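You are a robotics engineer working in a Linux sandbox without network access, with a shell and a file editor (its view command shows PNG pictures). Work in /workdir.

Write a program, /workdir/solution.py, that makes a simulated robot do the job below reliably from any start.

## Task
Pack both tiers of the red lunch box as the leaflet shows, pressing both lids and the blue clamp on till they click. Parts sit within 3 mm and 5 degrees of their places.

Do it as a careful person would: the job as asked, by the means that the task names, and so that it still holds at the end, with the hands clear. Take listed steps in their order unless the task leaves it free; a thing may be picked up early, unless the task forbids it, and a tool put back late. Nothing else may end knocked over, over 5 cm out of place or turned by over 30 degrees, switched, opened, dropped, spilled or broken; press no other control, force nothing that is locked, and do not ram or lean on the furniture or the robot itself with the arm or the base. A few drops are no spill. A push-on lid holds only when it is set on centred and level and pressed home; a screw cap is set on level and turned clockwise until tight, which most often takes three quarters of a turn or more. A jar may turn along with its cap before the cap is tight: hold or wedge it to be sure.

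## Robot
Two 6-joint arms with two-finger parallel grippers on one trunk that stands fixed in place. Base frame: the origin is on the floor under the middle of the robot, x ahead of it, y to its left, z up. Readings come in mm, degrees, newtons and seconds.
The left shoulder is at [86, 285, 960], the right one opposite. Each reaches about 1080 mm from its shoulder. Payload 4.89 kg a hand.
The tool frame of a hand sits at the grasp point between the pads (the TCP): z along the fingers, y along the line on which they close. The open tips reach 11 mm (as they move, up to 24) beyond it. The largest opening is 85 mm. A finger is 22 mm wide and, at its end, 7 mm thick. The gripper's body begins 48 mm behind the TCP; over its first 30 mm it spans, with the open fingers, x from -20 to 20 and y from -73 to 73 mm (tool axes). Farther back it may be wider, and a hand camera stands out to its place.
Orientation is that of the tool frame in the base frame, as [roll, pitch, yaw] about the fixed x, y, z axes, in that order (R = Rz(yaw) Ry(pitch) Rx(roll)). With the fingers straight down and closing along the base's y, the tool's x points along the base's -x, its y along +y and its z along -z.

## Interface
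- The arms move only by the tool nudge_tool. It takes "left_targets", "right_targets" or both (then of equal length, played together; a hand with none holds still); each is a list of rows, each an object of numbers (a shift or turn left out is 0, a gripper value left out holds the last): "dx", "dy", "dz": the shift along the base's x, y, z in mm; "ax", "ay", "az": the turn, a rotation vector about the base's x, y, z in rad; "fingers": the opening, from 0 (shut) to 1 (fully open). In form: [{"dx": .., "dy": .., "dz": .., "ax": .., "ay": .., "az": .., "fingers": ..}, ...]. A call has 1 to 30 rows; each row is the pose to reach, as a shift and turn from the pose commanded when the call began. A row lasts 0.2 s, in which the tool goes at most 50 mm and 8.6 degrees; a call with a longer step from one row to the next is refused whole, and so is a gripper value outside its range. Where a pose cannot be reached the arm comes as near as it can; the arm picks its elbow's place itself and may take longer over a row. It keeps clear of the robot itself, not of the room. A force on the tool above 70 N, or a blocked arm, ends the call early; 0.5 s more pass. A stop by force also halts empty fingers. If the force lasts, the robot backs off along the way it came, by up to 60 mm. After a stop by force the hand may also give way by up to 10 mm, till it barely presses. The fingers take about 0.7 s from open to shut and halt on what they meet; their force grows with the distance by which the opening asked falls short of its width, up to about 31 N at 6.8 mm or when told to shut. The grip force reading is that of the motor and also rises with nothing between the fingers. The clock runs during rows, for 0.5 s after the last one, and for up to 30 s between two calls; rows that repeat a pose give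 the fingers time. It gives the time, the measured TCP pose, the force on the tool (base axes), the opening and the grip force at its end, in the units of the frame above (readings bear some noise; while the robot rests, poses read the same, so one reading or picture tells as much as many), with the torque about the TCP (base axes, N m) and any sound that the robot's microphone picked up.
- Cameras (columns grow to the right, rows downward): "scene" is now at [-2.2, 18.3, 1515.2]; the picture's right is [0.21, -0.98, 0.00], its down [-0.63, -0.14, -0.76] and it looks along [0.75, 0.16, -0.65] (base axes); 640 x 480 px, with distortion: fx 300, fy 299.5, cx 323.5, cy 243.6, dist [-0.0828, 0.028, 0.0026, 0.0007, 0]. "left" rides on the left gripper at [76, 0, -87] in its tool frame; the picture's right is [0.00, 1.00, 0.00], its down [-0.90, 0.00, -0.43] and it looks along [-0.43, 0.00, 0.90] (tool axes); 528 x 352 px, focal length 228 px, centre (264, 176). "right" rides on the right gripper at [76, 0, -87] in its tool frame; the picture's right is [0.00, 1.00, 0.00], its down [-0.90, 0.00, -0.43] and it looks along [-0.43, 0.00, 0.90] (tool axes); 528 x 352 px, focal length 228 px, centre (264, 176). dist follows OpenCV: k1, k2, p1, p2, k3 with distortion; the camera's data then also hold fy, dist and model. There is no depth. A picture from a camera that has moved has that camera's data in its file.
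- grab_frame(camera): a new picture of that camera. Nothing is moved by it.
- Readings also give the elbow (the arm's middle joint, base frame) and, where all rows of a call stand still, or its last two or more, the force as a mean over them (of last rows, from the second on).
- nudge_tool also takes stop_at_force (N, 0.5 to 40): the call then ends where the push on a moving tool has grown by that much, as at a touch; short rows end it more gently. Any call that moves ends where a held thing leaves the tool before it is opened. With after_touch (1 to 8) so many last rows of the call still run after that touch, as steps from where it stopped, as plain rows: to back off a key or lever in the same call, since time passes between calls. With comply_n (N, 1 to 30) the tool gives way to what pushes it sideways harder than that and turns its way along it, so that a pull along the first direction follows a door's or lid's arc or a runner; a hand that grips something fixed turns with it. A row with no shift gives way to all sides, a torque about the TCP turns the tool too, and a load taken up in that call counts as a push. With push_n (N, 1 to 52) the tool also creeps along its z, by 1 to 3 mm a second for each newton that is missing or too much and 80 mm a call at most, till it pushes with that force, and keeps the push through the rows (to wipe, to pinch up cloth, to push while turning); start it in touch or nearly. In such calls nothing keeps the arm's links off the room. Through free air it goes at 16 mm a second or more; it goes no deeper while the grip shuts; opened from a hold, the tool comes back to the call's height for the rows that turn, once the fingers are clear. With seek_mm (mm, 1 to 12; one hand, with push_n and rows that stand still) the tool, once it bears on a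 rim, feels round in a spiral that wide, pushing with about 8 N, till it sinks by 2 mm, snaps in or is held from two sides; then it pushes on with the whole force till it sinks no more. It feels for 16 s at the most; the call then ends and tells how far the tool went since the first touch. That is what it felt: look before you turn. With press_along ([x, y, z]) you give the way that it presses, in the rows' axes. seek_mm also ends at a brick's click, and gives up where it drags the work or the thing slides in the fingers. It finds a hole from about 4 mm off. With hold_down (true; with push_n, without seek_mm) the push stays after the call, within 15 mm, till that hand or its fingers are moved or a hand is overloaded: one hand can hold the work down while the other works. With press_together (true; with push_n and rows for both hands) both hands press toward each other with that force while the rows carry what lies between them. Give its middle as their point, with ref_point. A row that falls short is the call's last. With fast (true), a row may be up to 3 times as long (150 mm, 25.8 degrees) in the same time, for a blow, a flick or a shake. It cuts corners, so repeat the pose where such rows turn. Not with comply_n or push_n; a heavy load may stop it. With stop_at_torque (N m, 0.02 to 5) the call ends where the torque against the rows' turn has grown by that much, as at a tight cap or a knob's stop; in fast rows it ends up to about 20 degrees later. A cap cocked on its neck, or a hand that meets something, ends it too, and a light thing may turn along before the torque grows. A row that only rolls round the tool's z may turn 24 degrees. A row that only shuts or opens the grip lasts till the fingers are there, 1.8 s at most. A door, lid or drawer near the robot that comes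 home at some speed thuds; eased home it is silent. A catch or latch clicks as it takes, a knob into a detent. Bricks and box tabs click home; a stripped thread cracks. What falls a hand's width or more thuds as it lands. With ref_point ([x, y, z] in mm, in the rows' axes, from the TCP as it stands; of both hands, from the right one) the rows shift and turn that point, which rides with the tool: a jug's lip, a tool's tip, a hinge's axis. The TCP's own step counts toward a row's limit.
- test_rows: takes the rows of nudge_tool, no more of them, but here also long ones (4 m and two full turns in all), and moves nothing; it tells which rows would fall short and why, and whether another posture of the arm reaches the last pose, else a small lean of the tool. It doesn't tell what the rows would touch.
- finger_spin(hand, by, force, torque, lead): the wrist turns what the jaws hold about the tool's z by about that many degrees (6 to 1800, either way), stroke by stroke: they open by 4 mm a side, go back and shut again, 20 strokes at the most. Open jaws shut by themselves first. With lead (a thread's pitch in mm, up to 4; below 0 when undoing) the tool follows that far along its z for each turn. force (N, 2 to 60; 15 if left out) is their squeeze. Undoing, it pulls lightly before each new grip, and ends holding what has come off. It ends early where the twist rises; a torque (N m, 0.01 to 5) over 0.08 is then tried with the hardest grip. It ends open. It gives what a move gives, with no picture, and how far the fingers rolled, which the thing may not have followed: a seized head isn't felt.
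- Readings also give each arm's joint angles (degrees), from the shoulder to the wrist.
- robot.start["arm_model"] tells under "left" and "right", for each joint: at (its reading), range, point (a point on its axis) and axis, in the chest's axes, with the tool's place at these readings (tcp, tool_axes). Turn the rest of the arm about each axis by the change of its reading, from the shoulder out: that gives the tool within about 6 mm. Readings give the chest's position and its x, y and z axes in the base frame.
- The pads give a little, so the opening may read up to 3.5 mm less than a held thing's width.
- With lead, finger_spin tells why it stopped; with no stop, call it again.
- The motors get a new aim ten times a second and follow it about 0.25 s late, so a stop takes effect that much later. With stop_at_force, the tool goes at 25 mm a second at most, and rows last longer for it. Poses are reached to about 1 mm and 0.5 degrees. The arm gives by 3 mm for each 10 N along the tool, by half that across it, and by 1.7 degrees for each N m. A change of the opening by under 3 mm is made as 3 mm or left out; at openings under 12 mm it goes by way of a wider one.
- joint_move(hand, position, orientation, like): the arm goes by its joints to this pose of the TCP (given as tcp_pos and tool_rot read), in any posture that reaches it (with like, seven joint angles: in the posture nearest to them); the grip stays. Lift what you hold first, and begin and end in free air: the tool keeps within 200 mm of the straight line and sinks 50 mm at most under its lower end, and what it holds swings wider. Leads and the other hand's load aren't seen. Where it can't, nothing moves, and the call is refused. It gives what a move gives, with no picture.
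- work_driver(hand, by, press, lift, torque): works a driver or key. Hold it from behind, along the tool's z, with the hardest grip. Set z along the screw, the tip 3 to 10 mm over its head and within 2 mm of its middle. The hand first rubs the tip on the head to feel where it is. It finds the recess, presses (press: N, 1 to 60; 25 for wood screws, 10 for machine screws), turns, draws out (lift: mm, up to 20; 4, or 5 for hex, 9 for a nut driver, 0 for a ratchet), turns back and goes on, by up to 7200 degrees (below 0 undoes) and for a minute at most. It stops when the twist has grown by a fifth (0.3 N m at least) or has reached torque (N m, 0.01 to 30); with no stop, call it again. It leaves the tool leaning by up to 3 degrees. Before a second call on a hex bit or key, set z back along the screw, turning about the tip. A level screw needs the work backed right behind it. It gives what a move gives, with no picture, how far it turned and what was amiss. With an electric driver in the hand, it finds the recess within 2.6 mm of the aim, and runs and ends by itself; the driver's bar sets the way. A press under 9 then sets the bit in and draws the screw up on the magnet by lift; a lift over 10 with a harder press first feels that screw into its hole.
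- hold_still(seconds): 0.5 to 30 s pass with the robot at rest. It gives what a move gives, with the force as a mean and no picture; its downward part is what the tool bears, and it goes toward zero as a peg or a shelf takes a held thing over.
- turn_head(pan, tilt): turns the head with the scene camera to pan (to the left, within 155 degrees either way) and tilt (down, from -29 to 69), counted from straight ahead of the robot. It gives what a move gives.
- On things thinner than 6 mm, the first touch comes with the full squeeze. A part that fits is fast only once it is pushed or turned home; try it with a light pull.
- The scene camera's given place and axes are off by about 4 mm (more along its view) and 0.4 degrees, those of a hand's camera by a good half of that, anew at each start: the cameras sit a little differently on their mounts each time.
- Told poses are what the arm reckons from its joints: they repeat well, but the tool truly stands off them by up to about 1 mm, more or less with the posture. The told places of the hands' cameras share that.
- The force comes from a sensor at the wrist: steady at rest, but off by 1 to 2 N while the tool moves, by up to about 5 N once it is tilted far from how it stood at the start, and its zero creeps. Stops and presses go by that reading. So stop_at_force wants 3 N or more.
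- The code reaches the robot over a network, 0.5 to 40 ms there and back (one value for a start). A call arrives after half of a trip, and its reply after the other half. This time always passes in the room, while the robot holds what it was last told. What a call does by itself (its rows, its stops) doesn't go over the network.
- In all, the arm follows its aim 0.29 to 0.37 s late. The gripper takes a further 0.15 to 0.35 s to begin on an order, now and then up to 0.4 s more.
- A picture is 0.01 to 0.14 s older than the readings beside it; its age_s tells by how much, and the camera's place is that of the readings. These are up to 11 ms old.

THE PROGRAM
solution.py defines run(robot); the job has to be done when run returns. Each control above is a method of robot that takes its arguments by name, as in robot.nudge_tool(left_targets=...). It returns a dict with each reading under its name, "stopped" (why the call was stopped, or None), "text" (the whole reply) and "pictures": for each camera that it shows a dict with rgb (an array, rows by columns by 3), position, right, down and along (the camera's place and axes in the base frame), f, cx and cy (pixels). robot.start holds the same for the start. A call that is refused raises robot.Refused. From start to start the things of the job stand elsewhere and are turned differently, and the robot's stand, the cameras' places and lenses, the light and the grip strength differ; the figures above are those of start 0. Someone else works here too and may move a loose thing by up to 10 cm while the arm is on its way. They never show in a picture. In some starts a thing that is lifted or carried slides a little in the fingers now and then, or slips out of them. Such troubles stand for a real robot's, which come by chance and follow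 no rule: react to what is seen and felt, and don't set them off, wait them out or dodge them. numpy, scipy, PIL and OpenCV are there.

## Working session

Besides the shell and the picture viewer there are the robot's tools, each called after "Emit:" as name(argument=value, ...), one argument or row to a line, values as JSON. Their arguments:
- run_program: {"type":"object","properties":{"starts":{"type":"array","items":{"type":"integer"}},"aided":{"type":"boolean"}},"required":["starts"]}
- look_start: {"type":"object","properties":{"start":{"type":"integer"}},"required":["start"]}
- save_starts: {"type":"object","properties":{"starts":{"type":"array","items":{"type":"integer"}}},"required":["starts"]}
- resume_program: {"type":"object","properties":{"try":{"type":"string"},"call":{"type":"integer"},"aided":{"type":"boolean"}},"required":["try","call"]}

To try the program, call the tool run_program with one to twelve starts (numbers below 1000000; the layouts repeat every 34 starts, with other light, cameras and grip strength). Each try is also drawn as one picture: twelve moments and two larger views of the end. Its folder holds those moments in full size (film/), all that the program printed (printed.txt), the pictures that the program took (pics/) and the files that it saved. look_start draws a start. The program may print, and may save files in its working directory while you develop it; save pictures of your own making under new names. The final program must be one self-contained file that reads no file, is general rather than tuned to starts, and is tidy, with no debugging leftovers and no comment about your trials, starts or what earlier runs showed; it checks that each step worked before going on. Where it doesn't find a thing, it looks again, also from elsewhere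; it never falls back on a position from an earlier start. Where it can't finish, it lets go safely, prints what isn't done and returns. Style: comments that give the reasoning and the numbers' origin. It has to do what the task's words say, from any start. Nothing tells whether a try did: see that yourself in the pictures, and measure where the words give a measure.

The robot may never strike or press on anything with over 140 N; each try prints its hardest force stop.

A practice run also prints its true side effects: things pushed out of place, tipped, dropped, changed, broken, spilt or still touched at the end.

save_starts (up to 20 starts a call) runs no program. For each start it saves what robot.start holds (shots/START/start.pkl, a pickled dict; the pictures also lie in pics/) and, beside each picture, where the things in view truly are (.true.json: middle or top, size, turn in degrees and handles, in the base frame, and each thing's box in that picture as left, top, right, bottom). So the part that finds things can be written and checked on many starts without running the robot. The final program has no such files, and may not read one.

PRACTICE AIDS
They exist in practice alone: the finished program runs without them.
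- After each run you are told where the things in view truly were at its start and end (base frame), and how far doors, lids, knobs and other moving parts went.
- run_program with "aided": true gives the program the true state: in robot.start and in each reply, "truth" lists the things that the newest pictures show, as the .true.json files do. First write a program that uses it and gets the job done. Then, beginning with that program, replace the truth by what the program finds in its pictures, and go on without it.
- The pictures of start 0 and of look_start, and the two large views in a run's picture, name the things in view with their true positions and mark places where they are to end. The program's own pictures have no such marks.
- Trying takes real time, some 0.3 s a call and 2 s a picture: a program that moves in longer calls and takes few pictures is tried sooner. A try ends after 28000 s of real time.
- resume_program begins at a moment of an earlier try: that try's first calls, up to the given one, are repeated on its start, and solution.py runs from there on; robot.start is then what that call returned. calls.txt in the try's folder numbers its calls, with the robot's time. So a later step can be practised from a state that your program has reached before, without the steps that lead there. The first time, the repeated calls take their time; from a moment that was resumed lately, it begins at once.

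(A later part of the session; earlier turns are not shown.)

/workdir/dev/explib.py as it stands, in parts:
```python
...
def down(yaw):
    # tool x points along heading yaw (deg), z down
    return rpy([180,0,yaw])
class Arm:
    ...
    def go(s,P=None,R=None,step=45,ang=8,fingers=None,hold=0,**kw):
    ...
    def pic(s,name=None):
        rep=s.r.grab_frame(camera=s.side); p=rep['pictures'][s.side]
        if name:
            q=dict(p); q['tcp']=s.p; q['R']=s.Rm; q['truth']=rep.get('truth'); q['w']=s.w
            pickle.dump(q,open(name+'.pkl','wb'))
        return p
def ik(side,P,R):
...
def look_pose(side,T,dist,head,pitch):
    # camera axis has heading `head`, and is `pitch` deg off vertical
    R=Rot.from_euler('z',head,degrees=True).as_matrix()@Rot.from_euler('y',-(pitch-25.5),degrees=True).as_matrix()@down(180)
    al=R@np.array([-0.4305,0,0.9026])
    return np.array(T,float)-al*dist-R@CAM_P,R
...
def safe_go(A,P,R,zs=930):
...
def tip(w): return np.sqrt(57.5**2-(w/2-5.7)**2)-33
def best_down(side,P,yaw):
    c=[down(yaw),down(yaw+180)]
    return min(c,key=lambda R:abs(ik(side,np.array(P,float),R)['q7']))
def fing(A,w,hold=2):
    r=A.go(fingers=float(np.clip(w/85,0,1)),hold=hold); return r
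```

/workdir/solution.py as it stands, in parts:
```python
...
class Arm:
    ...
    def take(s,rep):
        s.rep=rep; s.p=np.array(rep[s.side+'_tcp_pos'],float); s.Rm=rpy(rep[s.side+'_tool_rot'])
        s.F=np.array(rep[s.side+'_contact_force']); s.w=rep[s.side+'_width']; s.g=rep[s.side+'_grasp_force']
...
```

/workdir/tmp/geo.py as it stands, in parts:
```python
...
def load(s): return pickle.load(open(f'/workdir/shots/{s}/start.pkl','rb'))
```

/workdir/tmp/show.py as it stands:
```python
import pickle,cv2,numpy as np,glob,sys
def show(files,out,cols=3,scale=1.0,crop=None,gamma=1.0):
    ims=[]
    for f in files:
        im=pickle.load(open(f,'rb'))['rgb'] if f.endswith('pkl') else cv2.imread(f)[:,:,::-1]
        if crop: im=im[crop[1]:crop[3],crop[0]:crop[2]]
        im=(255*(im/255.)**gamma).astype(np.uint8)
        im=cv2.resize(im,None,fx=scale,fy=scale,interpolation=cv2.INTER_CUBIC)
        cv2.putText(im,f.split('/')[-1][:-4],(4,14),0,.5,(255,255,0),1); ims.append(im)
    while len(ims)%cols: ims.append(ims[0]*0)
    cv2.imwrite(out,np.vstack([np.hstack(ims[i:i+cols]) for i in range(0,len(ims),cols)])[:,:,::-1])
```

View /workdir/tmp/a.png

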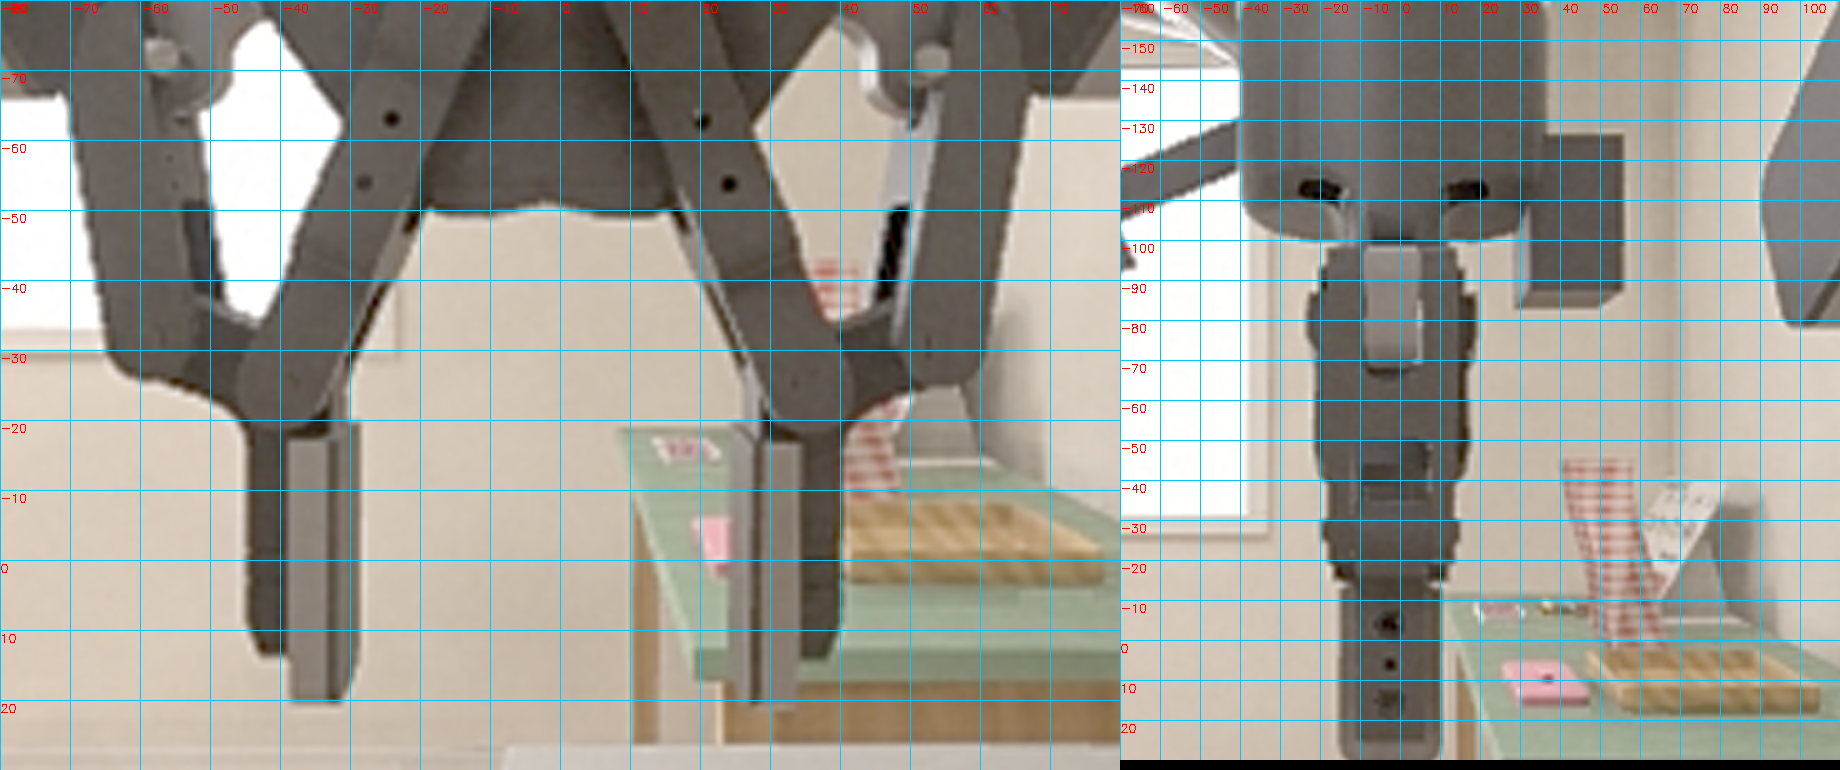

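View /workdir/tmp/b.png

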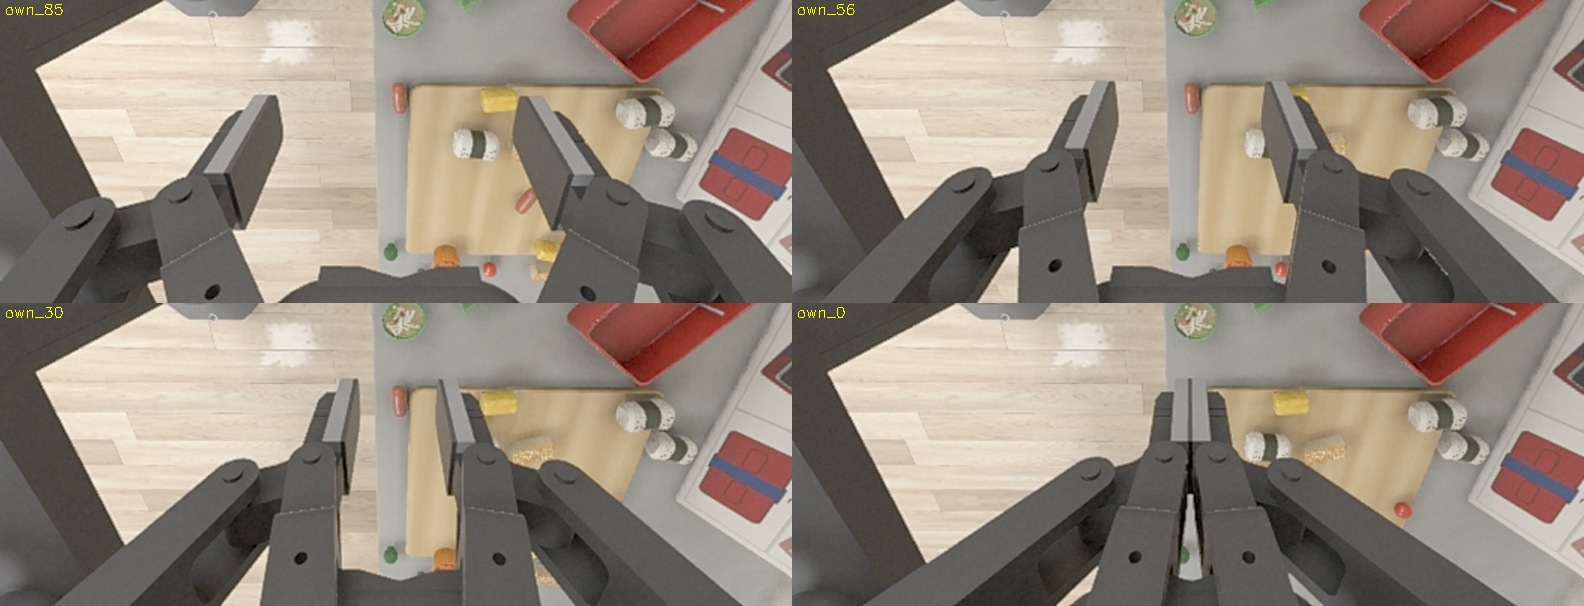

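```bash
cd /workdir; python -c "
import pickle; x=pickle.load(open('tmp/x.pkl','rb')); print({k:round(float(v),2) for k,v in x.items()})"; cat dev/explib.py > solution.py; cat >> solution.py <<E
X=$(python -c "
import pickle; x=pickle.load(open('tmp/x.pkl','rb')); print({k:round(float(v),2) for k,v in x.items()})")
E
cat >> solution.py <<'E'
def loc(n,a,b,z):
    t=np.radians(X[n+'a']); return np.array([X[n+'x']+a*np.cos(t)-b*np.sin(t),X[n+'y']+a*np.sin(t)+b*np.cos(t),730+z])
def run(robot):
    L=Arm(robot,'left'); Rr=Arm(robot,'right')
    safe_go(Rr,np.array([450,-560,1050.]),down(180))
    def say(s,r): print(s,'z',round(L.p[2]-730,1),'F',L.F,'w',L.w,'g',L.g,'stop',r['stopped'],{k:v for k,v in r.items() if 'sound' in k or 'heard' in k},[(t['name'],t['centre'],t['yaw'],t['tilt']) for t in r['truth'] if t['name'] in('lunch box','box divider','side dish tier')])
    def touch(dz,f=4,**k): return L.go(L.P+[0,0,-dz],step=3,stop_at_force=f,**k)
    ba=X['ba']; Rb=best_down('left',loc('b',0,0,60),ba)
    safe_go(L,loc('b',-20,0,80),Rb)
    for w in (50,56,62,68,74):
        fing(L,w,3); L.go(loc('b',-20,0,50+tip(w)),Rb,hold=1); r=touch(52); print('w',w,'tips at',L.p[2]-730-tip(L.w)); say('wedge',r); L.go(loc('b',-20,0,80),Rb)
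    fing(L,20,3); L.go(loc('b',-20,-80,15+tip(20)),Rb) if 0 else None
    safe_go(L,loc('b',-60,-110,15+tip(20)),Rb,880); r=touch(25); print('table tips',L.p[2]-730-tip(L.w)); say('table',r)
    def pick(n,a,b,ztip,yaw,w,name):
        P=loc(n,a,b,ztip+tip(3)); R=best_down('left',P,X[n+'a']+yaw)
        L.go(L.P+[0,0,30]); fing(L,w,2); safe_go(L,P+[0,0,40],R,900); L.pic(name+'_pre'); L.go(P,step=10,hold=1); r=fing(L,0,4); say('grip '+name,r); L.pic(name+'_grip'); r=L.go(P+[0,0,50],step=20,hold=2); say('lift',r)
        return np.degrees(np.arctan2(R[1,0],R[0,0]))-X[n+'a']
    def place(a,b,ztip,yaw,name,above,f,depth):
        P=loc('b',a,b,ztip+tip(3)); R=down(ba+yaw)
        print(ik('left',P+[0,0,above],R))
        safe_go(L,P+[0,0,above],R,max(900,P[2]+above)); L.pic(name+'_over')
        r=touch(above+depth,4); say(name+f' touch (want {P[2]-730:.1f})',r); L.pic(name+'_touch')
        for k in range(f):
            r=L.go(L.P+[0,0,-1.5],step=.5,hold=1); say(' press',r)
            if L.F[2]>38: break
        print(r['text'][:900] if name=='white' else '')
        r=fing(L,16 if name!='red' else 40,3); L.go(L.P+[0,0,50],step=15,hold=1); L.pic(name+'_after')
    def near(yaw): return min((yaw,yaw+180),key=lambda y:abs(ik('left',loc('b',0,0,100),down(ba+y))['q7']))
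    pick('d',0,0,16,90,25,'div'); place(26,0,19,near(90),'div',50,3,3)
    pick('w',0,0,5,0,25,'white'); place(0,0,44,near(0),'white',25,14,3)
    y=pick('t',0,-50.5,26,0,25,'tier'); 
    s=-1 if np.linalg.norm(loc('b',0,-50,0)[:2]-[60,420])<np.linalg.norm(loc('b',0,50,0)[:2]-[60,420]) else 1
    place(0,s*50.5,26+53.5,y+(0 if s<0 else 180),'tier',25,3,3)
    fing(L,20,3); L.go(loc('b',0,0,110+tip(20)),hold=1); L.go(loc('b',0,0,72+tip(20)),hold=1); r=touch(15); print('tier floor',L.p[2]-730-tip(L.w)); L.go(L.P+[0,0,50])
    y=pick('r',42.5,0,11.5,0,45,'red'); place(-42.5,0,11.5+92.5,y+180,'red',25,2,3)
    fing(L,10,3); L.go(loc('b',0,0,112+tip(10)),hold=1); r=touch(15); say('redtop',r); print('tips',L.p[2]-730-tip(L.w))
    for k in range(14):
        r=L.go(L.P+[0,0,-1.5],step=.5,hold=1); say(' press',r)
        if L.F[2]>38: break
    L.go(L.P+[0,0,50])
    pick('c',0,0,97,90,25,'clamp'); L.go(L.P+[0,0,70]); place(0,0,107.5,near(90),'clamp',100,14,3)
    L.go(L.P+[0,0,30]); 
    for h in (-60,0,60):
        P,R=look_pose('left',loc('b',0,0,60),260,h-20,45); safe_go(L,P,R,900); L.pic(f'end{h}')
E
```

```text
{'e0': 0.26, 'e1': 0.55, 'e2': -0.2, 'e3': -0.52, 'e4': -1.43, 'e5': -3.57, 'e6': -0.0, 'bx': 878.18, 'by': 94.69, 'ba': 51.27, 'br': 11.79, 'bz0': 1.67, 'dx': 709.13, 'dy': 101.89, 'da': 118.61, 'dt': 2.0, 'dh': 35.42, 'de': 2.21, 'tx': 815.97, 'ty': 329.58, 'ta': 171.75, 'tr': 12.1, 'tz0': 7.49, 'tz1': 46.04, 'tL': 171.76, 'tW': 103.74, 'wx': 640.26, 'wy': 382.76, 'wa': 79.84, 'wr': 11.51, 'wz0': 6.81, 'wz1': 21.17, 'wL': 171.86, 'wW': 103.88, 'rx': 826.89, 'ry': 565.49, 'ra': 42.54, 'rr': 11.63, 'rz0': 7.13, 'rz1': 9.61, 'rL': 171.76, 'rW': 103.73, 'cx': 952.21, 'cy': 321.15, 'ca': -0.83, 'cw': 27.72, 'cL': 110.92, 'cH': 95.16, 'ct': 2.35, 'ct2': 2.06, 'chw': 10.3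, 'chl': 50.0, 'cH2': 106.12}
```

Emit:
run_program(
  starts=[28],
  aided=true,
)

```text
start 28: the program crashed; ended at 1332 s after 1153 calls; force stops 0; side effects: bx clamp is still touched; picture: runs/010_start28/film.png
truly, at the start (base frame, mm): lunch box middle [877.0, 95.0, 753.0], turned 52.0 degrees; box divider middle [708.0, 102.0, 747.0], turned 119.0 degrees; side dish tier middle [815.0, 330.0, 753.0], turned 172.0 degrees; rice roll middle [894.0, -53.0, 757.0], turned 98.0 degrees; rice roll middle [698.0, -105.0, 757.0], turned 84.0 degrees; rice roll middle [953.0, -113.0, 745.0], turned -102.0 degrees; sesame toast finger middle [772.0, -113.0, 752.0], turned 107.0 degrees; sesame toast finger middle [852.0, -395.0, 740.0], turned 81.0 degrees; salad cup middle [605.0, 66.0, 743.0], turned -1.0 degrees; stew cup middle [678.0, -342.0, 755.0], turned -63.0 degrees; omelette slice middle [719.0, -39.0, 754.0], turned -174.0 degrees; omelette slice middle [834.0, -319.0, 754.0], turned -16.0 degrees; small sausage middle [602.0, -49.0, 739.0], turned 95.0 degrees; small sausage middle [783.0, -214.0, 751.0], turned -112.0 degrees; cherry tomato middle [903.0, -222.0, 753.0], turned -111.0 degrees; cherry tomato middle [755.0, -389.0, 741.0], turned 72.0 degrees
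truly, at the end (base frame, mm): lunch box middle [886.0, 116.0, 753.0], turned 52.0 degrees; box divider middle [902.0, 156.0, 762.0], turned 126.0 degrees; side dish tier middle [918.0, 118.0, 814.0], turned -150.0 degrees; rice roll middle [894.0, -54.0, 757.0], turned 98.0 degrees; rice roll middle [698.0, -106.0, 757.0], turned 84.0 degrees; rice roll middle [953.0, -113.0, 745.0], turned -102.0 degrees; sesame toast finger middle [772.0, -114.0, 752.0], turned 107.0 degrees; sesame toast finger middle [852.0, -395.0, 740.0], turned 81.0 degrees; salad cup middle [605.0, 66.0, 743.0], turned -1.0 degrees; stew cup middle [678.0, -343.0, 755.0], turned -63.0 degrees; omelette slice middle [698.0, -46.0, 754.0], turned -150.0 degrees; omelette slice middle [834.0, -320.0, 754.0], turned -16.0 degrees; small sausage middle [602.0, -49.0, 739.0], turned 95.0 degrees; small sausage middle [783.0, -215.0, 751.0], turned -111.0 degrees; cherry tomato middle [903.0, -223.0, 753.0], turned -111.0 degrees; cherry tomato middle [755.0, -389.0, 741.0], turned 72.0 degrees
,**kw)
    ~~~~^^^^^^^^^^^^^^^^^^^^^^^^^^^^^^^^^^^^^^^^^^^^^^^^^^^^^^^^^^^^^^^^^^^^^^^
  File "solution.py", line 35, in go
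    print('  go',s.side,'stopped',rep['stopped'],'err',(s.p-P).round(1)); s.P=s.p.copy(); s.R=s.Rm.copy()
    ~~~~~^^^^^^^^^^^^^^^^^^^^^^^^^^^^^^^^^^^^^^^^^^^^^^^^^^^^^^^^^^^^^^^
    return array2string(a, max_line_width, precision, suppress_small, ' ', "")
    return _array2string(a, options, separator, prefix)
    return f(self, *args, **kwargs)
    format_function = _get_format_function(data, **options)
    return formatdict['float']()
           ~~~~~~~~~~~~~~~~~~~^^
    'float': lambda: FloatingFormat(
                     ~~~~~~~~~~~~~~^
        data, precision, floatmode, suppress, sign, legacy=legacy),
        ^^^^^^^^^^^^^^^^^^^^^^^^^^^^^^^^^^^^^^^^^^^^^^^^^^^^^^^^^^
    self.fillFormat(data)
    ~~~~~~~~~~~~~~~^^^^^^
    max_val = np.max(abs_non_zero)
    return _wrapreduction(a, np.maximum, 'max', axis, None, out,
                          keepdims=keepdims, initial=initial, where=where)
RecursionError: maximum recursion depth exceeded
```

```bash
cd /workdir; head -60 runs/010_start28/printed.txt | cut -c1-260 | sed 's/lunch box/B/; s/box divider/D/; s/side dish tier/T/; s/\.0//g'
```

```text
  go left stopped stopped in row 18 (left hand): the force on the tool changed by as much as was asked; the commanded pose now lies on the row's line, as far along as the tool got err [0.2 0.2 6.2]
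w 50 tips at 4.307486654805892
wedge z 25.4 F [-0.7  0.3  2. ] w 50.4 g 0 stop stopped in row 18 (left hand): the force on the tool changed by as much as was asked; the commanded pose now lies on the row's line, as far along as the tool got {} [('B', [877, 95, 753], 52, 0)
  go left stopped stopped in row 18 (left hand): the force on the tool changed by as much as was asked; the commanded pose now lies on the row's line, as far along as the tool got err [0.  0.  6.8]
w 56 tips at 4.884973778708144
wedge z 24.8 F [0.1 0.6 0.9] w 56.4 g 0.1 stop stopped in row 18 (left hand): the force on the tool changed by as much as was asked; the commanded pose now lies on the row's line, as far along as the tool got {} [('B', [878, 95, 753], 52, 0), (
  go left stopped stopped in row 18 (left hand): the force on the tool changed by as much as was asked; the commanded pose now lies on the row's line, as far along as the tool got err [-0.2  0.   8.5]
w 62 tips at 6.563605093099518
wedge z 25.1 F [ 0.5 -0.2  1.1] w 62.4 g 0.2 stop stopped in row 18 (left hand): the force on the tool changed by as much as was asked; the commanded pose now lies on the row's line, as far along as the tool got {} [('B', [878, 95, 753], 52, 0)
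  go left stopped stopped in row 17 (left hand): the force on the tool changed by as much as was asked; the commanded pose now lies on the row's line, as far along as the tool got err [ 0.5 -0.1  9.9]
w 68 tips at 860036043264908
wedge z 25 F [-0.1 -0.2  1.2] w 68.4 g 0.1 stop stopped in row 17 (left hand): the force on the tool changed by as much as was asked; the commanded pose now lies on the row's line, as far along as the tool got {} [('B', [878, 95, 753], 52, 0)
  go left stopped stopped in row 6 (left hand): the force on the tool changed by as much as was asked; the commanded pose now lies on the row's line, as far along as the tool got err [-0.3 -0.1 41.6]
w 74 tips at 39.69594611677718
wedge z 54.8 F [0.  0.  0.5] w 74.4 g 0.4 stop stopped in row 6 (left hand): the force on the tool changed by as much as was asked; the commanded pose now lies on the row's line, as far along as the tool got {} [('B', [877, 95, 753], 52, 0), ('
  go left stopped None err [-58.9   1.1  73.5]
table tips 63.86100803118357
table z 88.2 F [-0.1  0.1  0.4] w 20 g 0.1 stop None {} [('B', [877, 95, 753], 52, 0), ('D', [708, 102, 747], 119, 0), ('T', [815, 330, 753], 172, 0)]
grip div z 40.5 F [ 0.3  0.2 -0.2] w 2.9 g 34.8 stop None {} [('B', [877, 95, 753], 52, 0), ('D', [708, 102, 747], 119, 0), ('T', [815, 330, 753], 172, 0)]
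lift z 90.2 F [ 0.9  0.1 -0.6] w 2.9 g 34.4 stop None {} [('B', [877, 95, 753], 52, 0), ('D', [708, 102, 797], 119, 0), ('T', [815, 330, 753], 172, 0)]
{'D': np.float64(785.3839153479947), 'psi': np.float64(-11.404888287682331), 'q7': np.float64(-27.325111712317657), 'J4': array([ 796.42150052,  134.74677334, 1065.34640355]), 'W': array([ 894.44693128,  114.97267603, 1065.34640355]), 'q6': np.float64(90)}
  go left stopped stopped in row 5 (left hand): the force on the tool changed by as much as was asked; the commanded pose now lies on the row's line, as far along as the tool got err [-0.   0.3 45.9]
div touch (want 43.3) z 86.2 F [0.6 0.  0.8] w 2.9 g 34.4 stop stopped in row 5 (left hand): the force on the tool changed by as much as was asked; the commanded pose now lies on the row's line, as far along as the tool got {} [('B', [877, 95, 753.
 press z 86.1 F [ 1.1 -0.3  2.5] w 2.9 g 34.3 stop None {} [('B', [877, 95, 753], 52, 0), ('D', [893, 116, 793], 51, 0), ('T', [815, 330, 753], 172, 0)]
 press z 85.9 F [ 1.4 -0.3  5.7] w 2.9 g 34.5 stop None {} [('B', [877, 95, 753], 52, 0), ('D', [893, 117, 792], 51, 1), ('T', [815, 330, 753], 172, 0)]
  go left stopped None err [-0.5  0.2  4. ]
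 press z 85.7 F [ 1.2 -0.3  7.4] w 2.9 g 34.7 stop None {} [('B', [877, 95, 753], 52, 0), ('D', [893, 117, 792], 51, 1), ('T', [815, 330, 753], 172, 0)]

  go left stopped None err [ 0.6 -0.3 -3.6]
grip white z 29.3 F [ 0.5  0.1 -0.2] w 6 g 38.4 stop None {} [('B', [877, 95, 753], 52, 0), ('D', [889, 124, 773], 60, 31), ('T', [815, 330, 753], 172, 0)]
lift z 78.9 F [ 0.3  0.3 -1. ] w 6 g 38.5 stop None {} [('B', [877, 95, 753], 52, 0), ('D', [889, 124, 773], 60, 31), ('T', [815, 330, 753], 172, 0)]
{'D': np.float64(777.39452909856), 'psi': np.float64(-12.929022493116607), 'q7': np.float64(64.19902249311662), 'J4': array([ 780.71520155,  117643841 , 1065.34640355]), 'W': array([ 878.18      ,   94.69      , 1065.34640355]), 'q6': np.float64(90)}
  go left stopped None err [ 0.7 -1.   5. ]
  go left stopped stopped in row 5 (left hand): the force on the tool changed by as much as was asked; the commanded pose now lies on the row's line, as far along as the tool got err [-0.3  0.6 23.2]
white touch (want 68.3) z 93.5 F [ 0.6 -1.7  5.4] w 8.3 g 40 stop stopped in row 5 (left hand): the force on the tool changed by as much as was asked; the commanded pose now lies on the row's line, as far along as the tool got {} [('B', [877, 95,
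 press z 93.3 F [ 1.1 -1.4  6.6] w 8.3 g 40.2 stop None {} [('B', [877, 96, 753], 52, 0), ('D', [894, 121, 774], 56, 23), ('T', [815, 330, 753], 172, 0)]
 press z 93.3 F [ 1.4 -1.5  9.1] w 8.3 g 39.9 stop None {} [('B', [877, 96, 753], 52, 0), ('D', [894, 121, 774], 56, 23), ('T', [815, 330, 753], 172, 0)]
 press z 91.8 F [ 1.8 -1.2  9.6] w 8.3 g 39.7 stop None {} [('B', [877, 96, 753], 52, 0), ('D', [894, 121, 774], 56, 23), ('T', [815, 330, 753], 172, 0)]
  go left stopped None err [ 0.3 -0.2  3.9]
 press z 91.4 F [ 2.8 -1.5 12. ] w 8.3 g 39.3 stop None {} [('B', [877, 96, 753], 52, 0), ('D', [894, 121, 774], 56, 24), ('T', [815, 330, 753], 172, 0)]
 press z 91.3 F [ 2.6 -2.3 14.4] w 8.3 g 39.7 stop None {} [('B', [877, 96, 753], 52, 0), ('D', [893, 121, 774], 56, 24), ('T', [815, 330, 753], 172, 0)]
 press z 91.2 F [ 2.1 -1.  15.8] w 8.3 g 40.3 stop None {} [('B', [877, 96, 753], 52, 0), ('D', [893, 121, 774], 56, 24), ('T', [815, 330, 753], 172, 0)]
  go left stopped None err [0.  0.  4.1]
 press z 91 F [ 2.2 -2.2 18.9] w 8.3 g 39.7 stop None {} [('B', [876, 96, 753], 52, 0), ('D', [893, 122, 774], 56, 24), ('T', [815, 330, 753], 172, 0)]
 press z 90.9 F [ 1.8 -0.1 20.5] w 8.3 g 39.8 stop None {} [('B', [876, 96, 753], 52, 0), ('D', [893, 122, 774], 56, 24), ('T', [815, 330, 753], 172, 0)]
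 press z 90.8 F [ 1.1  0.2 22.2] w 8.3 g 40 stop None {} [('B', [876, 96, 753], 52, 0), ('D', [893, 122, 774], 56, 24), ('T', [815, 330, 753], 172, 0)]
  go left stopped None err [0.8 0.2 4.2]
 press z 90.7 F [ 0.4  0.9 25.1] w 8.8 g 39.9 stop None {} [('B', [876, 96, 753], 52, 0), ('D', [893, 122, 774], 56, 24), ('T', [815, 330, 753], 172, 0)]
 press z 90.5 F [ 0.4 -0.9 27. ] w 8.8 g 40.1 stop None {} [('B', [876, 96, 753], 52, 0), ('D', [893, 122, 774], 56, 24), ('T', [815, 330, 753], 172, 0)]
 press z 90.4 F [ 2.3  0.5 28.6] w 8.8 g 40 stop None {} [('B', [876, 96, 753], 52, 0), ('D', [893, 122, 774], 56, 24), ('T', [815, 330, 753], 172, 0)]
  go left stopped None err [0.3 0.1 4. ]
 press z 90.2 F [-1.1  1.6 31.8] w 8.8 g 39.5 stop None {} [('B', [876, 96, 753], 52, 0), ('D', [893, 122, 774], 56, 23), ('T', [815, 330, 753], 172, 0)]
 press z 90 F [ 1.2  1.2 34. ] w 8.8 g 39.2 stop None {} [('B', [876, 96, 753], 52, 0), ('D', [893, 122, 774], 56, 23), ('T', [815, 330, 753], 172, 0)]
time_s: 127
left_tcp_pos: [879.7, 94.4, 820]
left_tool_rot: [-179.9, -0.1, -128.9]
left_contact_force: [1.2, 1.2, 34]
left_ft_torque: [06, 0.68, -0.21]
left_width: 8.8
left_grasp_force: 39.2
```

```bash
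cd /workdir; python - <<'E'
s=open('solution.py').read()
i=s.index('def run(robot)')
s=s[:i]+'''
def run(robot):
    L=Arm(robot,'left'); Rr=Arm(robot,'right')
    safe_go(Rr,np.array([450,-560,1050.]),down(180))
    base=set(robot.start)
    def say(s,r): print(s,'p',(L.p-[0,0,730]).round(1),'F',L.F,'T',r['left_ft_torque'],'w',L.w,'stop',(r['stopped'] or '')[:150],{k:v for k,v in r.items() if k not in base and k not in('truth','left_mean force','right_mean force')},[(t['centre'],t['yaw'],t['tilt']) for t in r['truth'] if t['name'] in('lunch box','box divider','side dish tier')])
    def touch(dz,f=4,**k): return L.go(L.P+[0,0,-dz],step=max(3,dz/25),stop_at_force=f,**k)
    ba=X['ba']
    def pick(n,a,b,ztip,yaw,w,name):
        P=loc(n,a,b,ztip+tip(3)); R=best_down('left',P,X[n+'a']+yaw)
        L.go(L.P+[0,0,30]); fing(L,w,2); safe_go(L,P+[0,0,40],R,900); L.go(P,step=10,hold=1); r=fing(L,0,4); L.pic(name+'_grip'); r=L.go(P+[0,0,50],step=20,hold=2); say('lift '+name,r)
        return np.degrees(np.arctan2(R[1,0],R[0,0]))-X[n+'a']
    def seek(f):
        r=robot.nudge_tool(left_targets=[{}]*5,push_n=f,seek_mm=3); L.take(r); L.P=L.p.copy(); L.R=L.Rm.copy(); say(' seek',r); return r
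    def place(a,b,ztip,yaw,name,above,f,n=1):
        P=loc('b',a,b,ztip+tip(3)); R=down(ba+yaw)
        safe_go(L,P+[0,0,above],R,max(900,P[2]+above)); L.pic(name+'_over')
        r=touch(above+3,4); say(name+f' touch (want {P-[0,0,730]})',r); L.pic(name+'_touch')
        for k in range(n):
            if L.p[2]>P[2]+1.5 or k==0: seek(f)
        r=fing(L,16 if name!='red' else 40,3); L.go(L.P+[0,0,50],step=15,hold=1); L.pic(name+'_after')
        for h in (-50,30):
            P,R=look_pose('left',loc('b',0,0,60),230,h-20,35); safe_go(L,P,R,900); L.pic(f'{name}_look{h}')
    def near(yaw): return min((yaw,yaw+180),key=lambda y:abs(ik('left',loc('b',0,0,100),down(ba+y))['q7']))
    pick('d',0,0,16,90,25,'div'); place(26,0,19,near(90),'div',50,10,3)
    pick('w',0,0,5,0,25,'white'); place(0,0,44,near(0),'white',25,35,2)
    y=pick('t',0,-50.5,26,0,25,'tier'); 
    s=-1 if np.linalg.norm(loc('b',0,-50,0)[:2]-[60,420])<np.linalg.norm(loc('b',0,50,0)[:2]-[60,420]) else 1
    place(0,s*50.5,26+53.5,y+(0 if s<0 else 180),'tier',25,8)
    fing(L,20,3); safe_go(L,loc('b',0,0,72+tip(20)),down(ba+near(0)),880); r=touch(15); print('tier floor',L.p[2]-730-tip(L.w)); L.go(L.P+[0,0,50])
    y=pick('r',42.5,0,11.5,0,45,'red'); place(-42.5,0,11.5+92.5,y+180,'red',25,10)
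    fing(L,10,3); safe_go(L,loc('b',0,0,112+tip(10)),down(ba+near(90)),880); r=touch(15); say('redtop',r); print('tips',L.p[2]-730-tip(L.w))
    r=robot.nudge_tool(left_targets=[{}]*12,push_n=40); L.take(r); L.P=L.p.copy(); say('push',r)
    L.go(L.P+[0,0,50])
    pick('c',0,0,97,90,25,'clamp'); L.go(L.P+[0,0,70]); place(0,0,107.5,near(90),'clamp',100,35,2)
'''
s=s.replace("print('  go',s.side,'stopped',rep['stopped'],'err',(s.p-P).round(1));","print('  go err',(s.p-P).round(1));")
open('solution.py','w').write(s)
E
```

```text
(no output)
```

Emit:
run_program(
  starts=[28],
  aided=true,
)

```text
start 28: the program ran to its end; ended at 305 s after 156 calls; force stops 0; side effects: none; picture: runs/011_start28/film.png
truly, at the start (base frame, mm): lunch box middle [877.0, 95.0, 753.0], turned 52.0 degrees; box divider middle [708.0, 102.0, 747.0], turned 119.0 degrees; side dish tier middle [815.0, 330.0, 753.0], turned 172.0 degrees; rice roll middle [894.0, -53.0, 757.0], turned 98.0 degrees; rice roll middle [698.0, -105.0, 757.0], turned 84.0 degrees; rice roll middle [953.0, -113.0, 745.0], turned -102.0 degrees; sesame toast finger middle [772.0, -113.0, 752.0], turned 107.0 degrees; sesame toast finger middle [852.0, -395.0, 740.0], turned 81.0 degrees; salad cup middle [605.0, 66.0, 743.0], turned -1.0 degrees; stew cup middle [678.0, -342.0, 755.0], turned -63.0 degrees; omelette slice middle [719.0, -39.0, 754.0], turned -174.0 degrees; omelette slice middle [834.0, -319.0, 754.0], turned -16.0 degrees; small sausage middle [602.0, -49.0, 739.0], turned 95.0 degrees; small sausage middle [783.0, -214.0, 751.0], turned -112.0 degrees; cherry tomato middle [903.0, -222.0, 753.0], turned -111.0 degrees; cherry tomato middle [755.0, -389.0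, 741.0], turned 72.0 degrees
truly, at the end (base frame, mm): lunch box middle [881.0, 98.0, 753.0], turned 51.0 degrees; side dish tier middle [882.0, 98.0, 808.0], turned -129.0 degrees; rice roll middle [894.0, -53.0, 757.0], turned 98.0 degrees; rice roll middle [698.0, -105.0, 757.0], turned 84.0 degrees; rice roll middle [953.0, -113.0, 745.0], turned -102.0 degrees; sesame toast finger middle [772.0, -113.0, 752.0], turned 107.0 degrees; sesame toast finger middle [852.0, -395.0, 740.0], turned 81.0 degrees; salad cup middle [605.0, 66.0, 743.0], turned -1.0 degrees; stew cup middle [678.0, -342.0, 755.0], turned -63.0 degrees; omelette slice middle [719.0, -39.0, 754.0], turned -174.0 degrees; omelette slice middle [834.0, -319.0, 754.0], turned -16.0 degrees; small sausage middle [602.0, -49.0, 739.0], turned 95.0 degrees; small sausage middle [783.0, -214.0, 751.0], turned -112.0 degrees; cherry tomato middle [903.0, -222.0, 753.0], turned -111.0 degrees; cherry tomato middle [755.0, -389.0, 741.0], turned 72.0 degrees; broccoli floret middle [591.0, -345.0, 742.0], turned 11.0 degrees
err [ 0.  -0.9 -4.4]
  go err [-0.1 -0.2 15.7]
redtop p [878.1  94.5 137.2] F [0.7 0.  1.1] T [0.01, 0.07, 0.01] w 9.9 stop stopped in row 3 (left hand): the force on the tool changed by as much as was asked; the commanded pose now lies on the row's line, as far along as th {"left joints allow a turn about the tool's z of": [150.0, -200.0], 'stopped in row 3 (left hand)': "the force on the tool changed by as much as was asked; the commanded pose now lies on the row's line, as far along as the tool got"} [([881.0, 97.0, 753.0], 51.0, 0), ([898.0, 117.0, 751.0], 51.0, 0), ([881.0, 97.0, 808.0], -129.0, 0)]
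tips 112.70489151240781
push p [878.7  94.4 136.6] F [-4.3  2.3 40.7] T [-0.41, 0.54, -0.08] w 9.9 stop  {"left joints allow a turn about the tool's z of": [150.0, -200.0]} [([882.0, 97.0, 753.0], 51.0, 0), ([898.0, 117.0, 751.0], 51.0, 0), ([882.0, 97.0, 808.0], -129.0, 0)]
  go err [ -0.5  -0.4 -23.6]
lift clamp p [952.4 321.7 171.2] F [ 0.1  0.1 -0.9] T [0.0, 0.02, -0.01] w 8.1 stop  {"left joints allow a turn about the tool's z of": [260.0, -80.0]} [([882.0, 97.0, 753.0], 51.0, 0), ([898.0, 117.0, 751.0], 51.0, 0), ([882.0, 97.0, 808.0], -129.0, 0)]
  go err [ -1.6   0.8 -24. ]
  go err [-0.1  0.5  9.5]
clamp touch (want [878.18        94.69       131.84640355]) p [878.1  95.2 138.3] F [ 0.4 -0.1  0.3] T [0.03, 0.06, 0.0] w 8.1 stop stopped in row 25 (left hand): the force on the tool changed by as much as was asked; the commanded pose now lies on the row's line, as far along as t {"left joints allow a turn about the tool's z of": [150.0, -200.0], 'stopped in row 25 (left hand)': "the force on the tool changed by as much as was asked; the commanded pose now lies on the row's line, as far along as the tool got"} [([878.0, 96.0, 753.0], 51.0, 0), ([894.0, 116.0, 751.0], 51.0, 0), ([877.0, 97.0, 808.0], -129.0, 0)]
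 seek p [881.1  96.2 137.6] F [-1.4  1.6  7.6] T [0.05, 0.12, 0.14] w 8.1 stop  {"left joints allow a turn about the tool's z of": [150.0, -200.0], 'the left tool went since the first touch': [2.9, 1.1, -0.3]} [([879.0, 97.0, 753.0], 51.0, 0), ([896.0, 117.0, 751.0], 51.0, 0), ([879.0, 97.0, 808.0], -129.0, 0)]
 seek p [883.8  96.5 137.5] F [-1.6  2.1  6.4] T [0.14, 0.11, 0.04] w 8.1 stop  {"left joints allow a turn about the tool's z of": [150.0, -200.0], 'the left tool went since the first touch': [2.7, 0.5, -0.2]} [([881.0, 98.0, 753.0], 51.0, 0), ([898.0, 118.0, 751.0], 52.0, 0), ([882.0, 98.0, 808.0], -129.0, 0)]
  go err [-0.2 -1.1 -4.7]
```

```bash
cd /workdir; cat runs/011_start28/printed.txt | sed 's/\.0\b//g; s/stopped in row.*tool got/STOP/' | cut -c1-520 | head -50
```

```text
lift div p [709.  102.1  90.5] F [ 0.4  0.1 -0.5] T [0, 0.05, 0] w 2.9 stop  {"left joints allow a turn about the tool's z of": [220, -130]} [([877, 95, 753], 52, 0), ([708, 102, 797], 119, 0), ([815, 330, 753], 172, 0)]
  go err [0.2 0.  4. ]
div touch (want [894.44693128 114.97267603  43.34640355]) p [894.6 115.   44.3] F [ 0.4 -0.2  1. ] T [0.03, 0.06, 0.01] w 2.9 stop STOP"} [([877, 95, 753], 52, 0), ([894, 116, 751], 51, 0), ([815, 330, 753], 172, 0)]
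 seek p [894.  117.7  44.2] F [-1.5 -1.3  6.7] T [0.11, 0.05, -0.07] w 2.9 stop  {"left joints allow a turn about the tool's z of": [140, -200], 'the left tool went since the first touch': [-0.7, 2.8, 0]} [([877, 97, 753], 52, 0), ([893, 119, 751], 52, 0), ([815, 330, 753], 172, 0)]
  go err [ 0.7  0.9 -3.7]
lift white p [640.  382.7  79.4] F [ 0.4 -0.1 -1.1] T [0.03, 0.06, -0.01] w 6 stop  {"left joints allow a turn about the tool's z of": [240, -100]} [([877, 97, 753], 52, 0), ([893, 119, 751], 52, 0), ([815, 330, 753], 172, 0)]
  go err [ 0.2 -0.6  9.6]
white touch (want [878.18        94.69        68.34640355]) p [878.4  94.1  74.9] F [ 0.5  0.1 -0.2] T [-0.01, 0.08, 0.01] w 6 stop STOP"} [([877, 97, 753], 52, 0), ([893, 118, 751], 52, 0), ([815, 330, 753], 172, 0)]
 seek p [877.   93.8  69.4] F [0.6 0.4 2. ] T [-0.03, 0.04, 0.01] w 6 stop stopped in row 5 (left hand): it sank and bears again, or is held from two sides; the commanded pose is now the measured one {"left joints allow a turn about the tool's z of": [240, -110], 'the left tool went since the first touch': [-1.7, -0.1, -4.6], 'heard': 'snap', 'stopped in row 5 (left hand)': 'it sank and bears again, or is held from two sides; the commanded pose is now the measured one'} [([876, 94, 753], 51, 0), ([893, 114, 751], 5
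lift tier p [823.7 379.8  99.7] F [ 0.1 -0.3 -1.2] T [0.08, 0.01, 0] w 2.9 stop  {"left joints allow a turn about the tool's z of": [160, -190]} [([877, 94, 753], 51, 0), ([893, 113, 751], 51, 0), ([815, 330, 802], 172, 0)]
  go err [0.5 0.2 4.3]
tier touch (want [838.78480233 126.28538575 103.84640355]) p [839.3 126.5 105.1] F [ 0.2 -0.2  0.9] T [-0.05, 0.06, 0] w 2.9 stop STOP"} [([877, 94, 753], 51, 0), ([893, 114, 751], 51, 0), ([878, 94, 808], -129, 0)]
 seek p [839.1 129.6 105.3] F [-1.9 -1.1  6.5] T [0.06, 0.07, 0.12] w 3.1 stop  {"left joints allow a turn about the tool's z of": [230, -110], 'the left tool went since the first touch': [0, 3.3, -0.1]} [([877, 97, 753], 51, 0), ([893, 117, 751], 51, 0), ([877, 97, 808], -129, 0)]
  go err [-0.1  0.1 -3.7]
  go err [0.1 0.1 6.4]
tier floor 63.36100803118357
lift red p [858.6 594.7  85.9] F [ 0.3 -0.2 -1.3] T [0.05, 0.02, -0.01] w 26 stop  {"left joints allow a turn about the tool's z of": [190, -150]} [([877, 97, 753], 51, 0), ([893, 117, 751], 51, 0), ([877, 97, 808], -129, 0)]
  go err [0.3 0.6 7.3]
red touch (want [851.58982387  61.53562573 128.34640355]) p [851.9  62.1 132.6] F [0.1 0.2 0.5] T [-0.05, 0.05, 0.02] w 26 stop STOP"} [([878, 97, 753], 51, 0), ([894, 116, 751], 52, 0), ([878, 97, 808], -129, 0)]
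 seek p [854.5  62.7 132.3] F [-1.2  2.2  7.7] T [0.05, 0.07, -0.06] w 26 stop  {"left joints allow a turn about the tool's z of": [60, -280], 'the left tool went since the first touch': [2.8, 0.9, -0.1]} [([881, 97, 753], 51, 0), ([898, 117, 751], 51, 0), ([881, 97, 808], -129, 0)]
  go err [ 0.  -0.9 -4.4]
  go err [-0.1 -0.2 15.7]
redtop p [878.1  94.5 137.2] F [0.7 0.  1.1] T [0.01, 0.07, 0.01] w 9.9 stop STOP"} [([881, 97, 753], 51, 0), ([898, 117, 751], 51, 0), ([881, 97, 808], -129, 0)]
tips 112.70489151240781
push p [878.7  94.4 136.6] F [-4.3  2.3 40.7] T [-0.41, 0.54, -0.08] w 9.9 stop  {"left joints allow a turn about the tool's z of": [150, -200]} [([882, 97, 753], 51, 0), ([898, 117, 751], 51, 0), ([882, 97, 808], -129, 0)]
  go err [ -0.5  -0.4 -23.6]
lift clamp p [952.4 321.7 171.2] F [ 0.1  0.1 -0.9] T [0, 0.02, -0.01] w 8.1 stop  {"left joints allow a turn about the tool's z of": [260, -80]} [([882, 97, 753], 51, 0), ([898, 117, 751], 51, 0), ([882, 97, 808], -129, 0)]
  go err [ -1.6   0.8 -24. ]
  go err [-0.1  0.5  9.5]
clamp touch (want [878.18        94.69       131.84640355]) p [878.1  95.2 138.3] F [ 0.4 -0.1  0.3] T [0.03, 0.06, 0] w 8.1 stop STOP"} [([878, 96, 753], 51, 0), ([894, 116, 751], 51, 0), ([877, 97, 808], -129, 0)]
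 seek p [881.1  96.2 137.6] F [-1.4  1.6  7.6] T [0.05, 0.12, 0.14] w 8.1 stop  {"left joints allow a turn about the tool's z of": [150, -200], 'the left tool went since the first touch': [2.9, 1.1, -0.3]} [([879, 97, 753], 51, 0), ([896, 117, 751], 51, 0), ([879, 97, 808], -129, 0)]
 seek p [883.8  96.5 137.5] F [-1.6  2.1  6.4] T [0.14, 0.11, 0.04] w 8.1 stop  {"left joints allow a turn about the tool's z of": [150, -200], 'the left tool went since the first touch': [2.7, 0.5, -0.2]} [([881, 98, 753], 51, 0), ([898, 118, 751], 52, 0), ([882, 98, 808], -129, 0)]
  go err [-0.2 -1.1 -4.7]
```

```bash
cd /workdir; python -c "
import sys,glob; sys.path.insert(0,'tmp')
from show import show
d='runs/011_start28/'
show([d+n+'.pkl' for n in 'div_over div_look30 white_over white_touch white_look-50 tier_over tier_look30 red_over red_look30 clamp_over clamp_touch clamp_look30'.split()],'tmp/a.png',3,1.05,gamma=.8)
"
```

```text
(no output)
```

View /workdir/tmp/a.png

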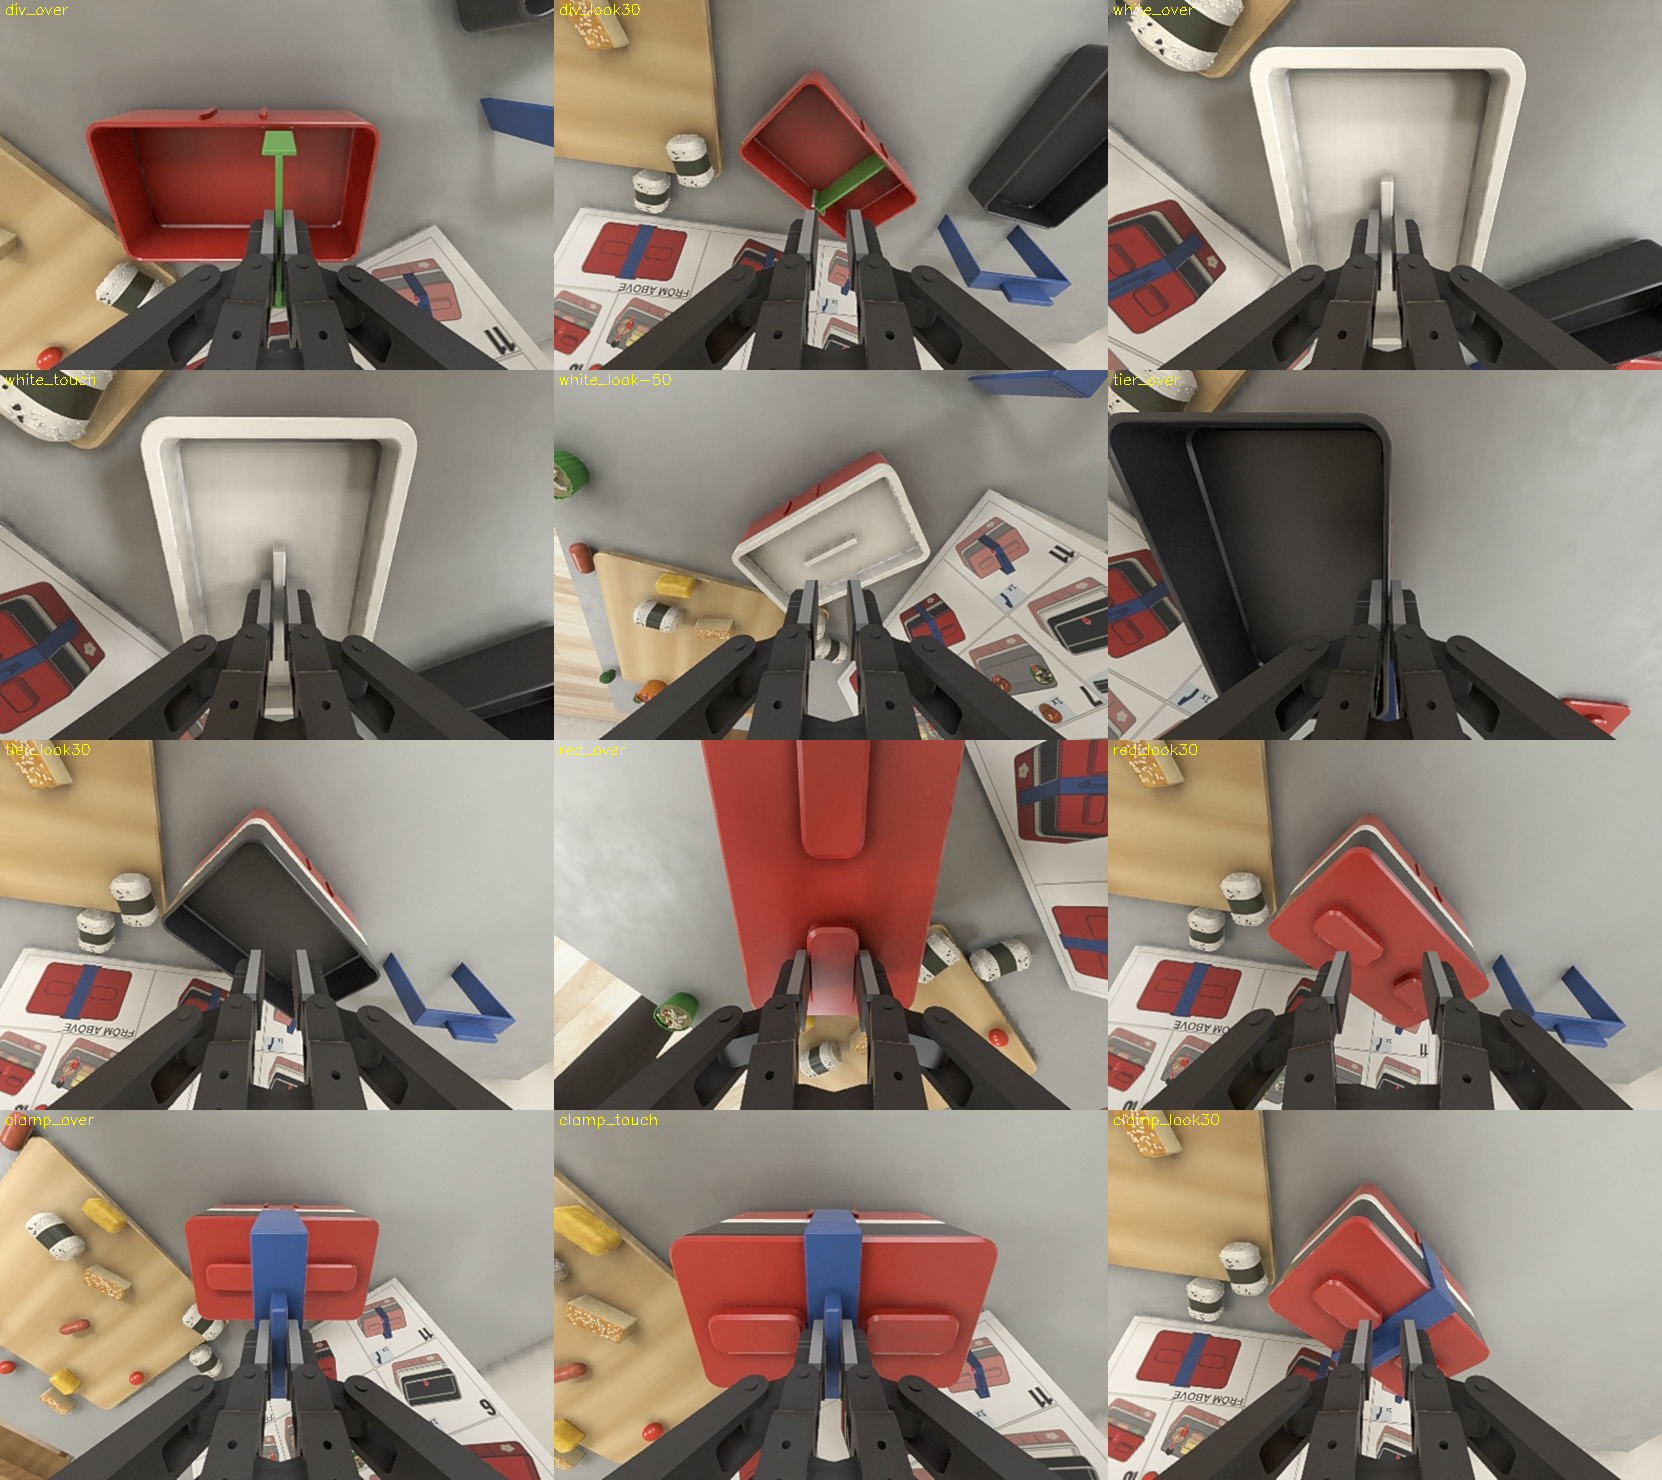

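```bash
cd /workdir; python -c "
import sys,glob; sys.path.insert(0,'tmp')
from show import show
d='runs/008_start38/'
show([d+f'sv_{s}_{i}.pkl' for s in ('left','right') for i in range(10)],'tmp/a.png',4,.8,gamma=.9)
"
```

```text
(no output)
```

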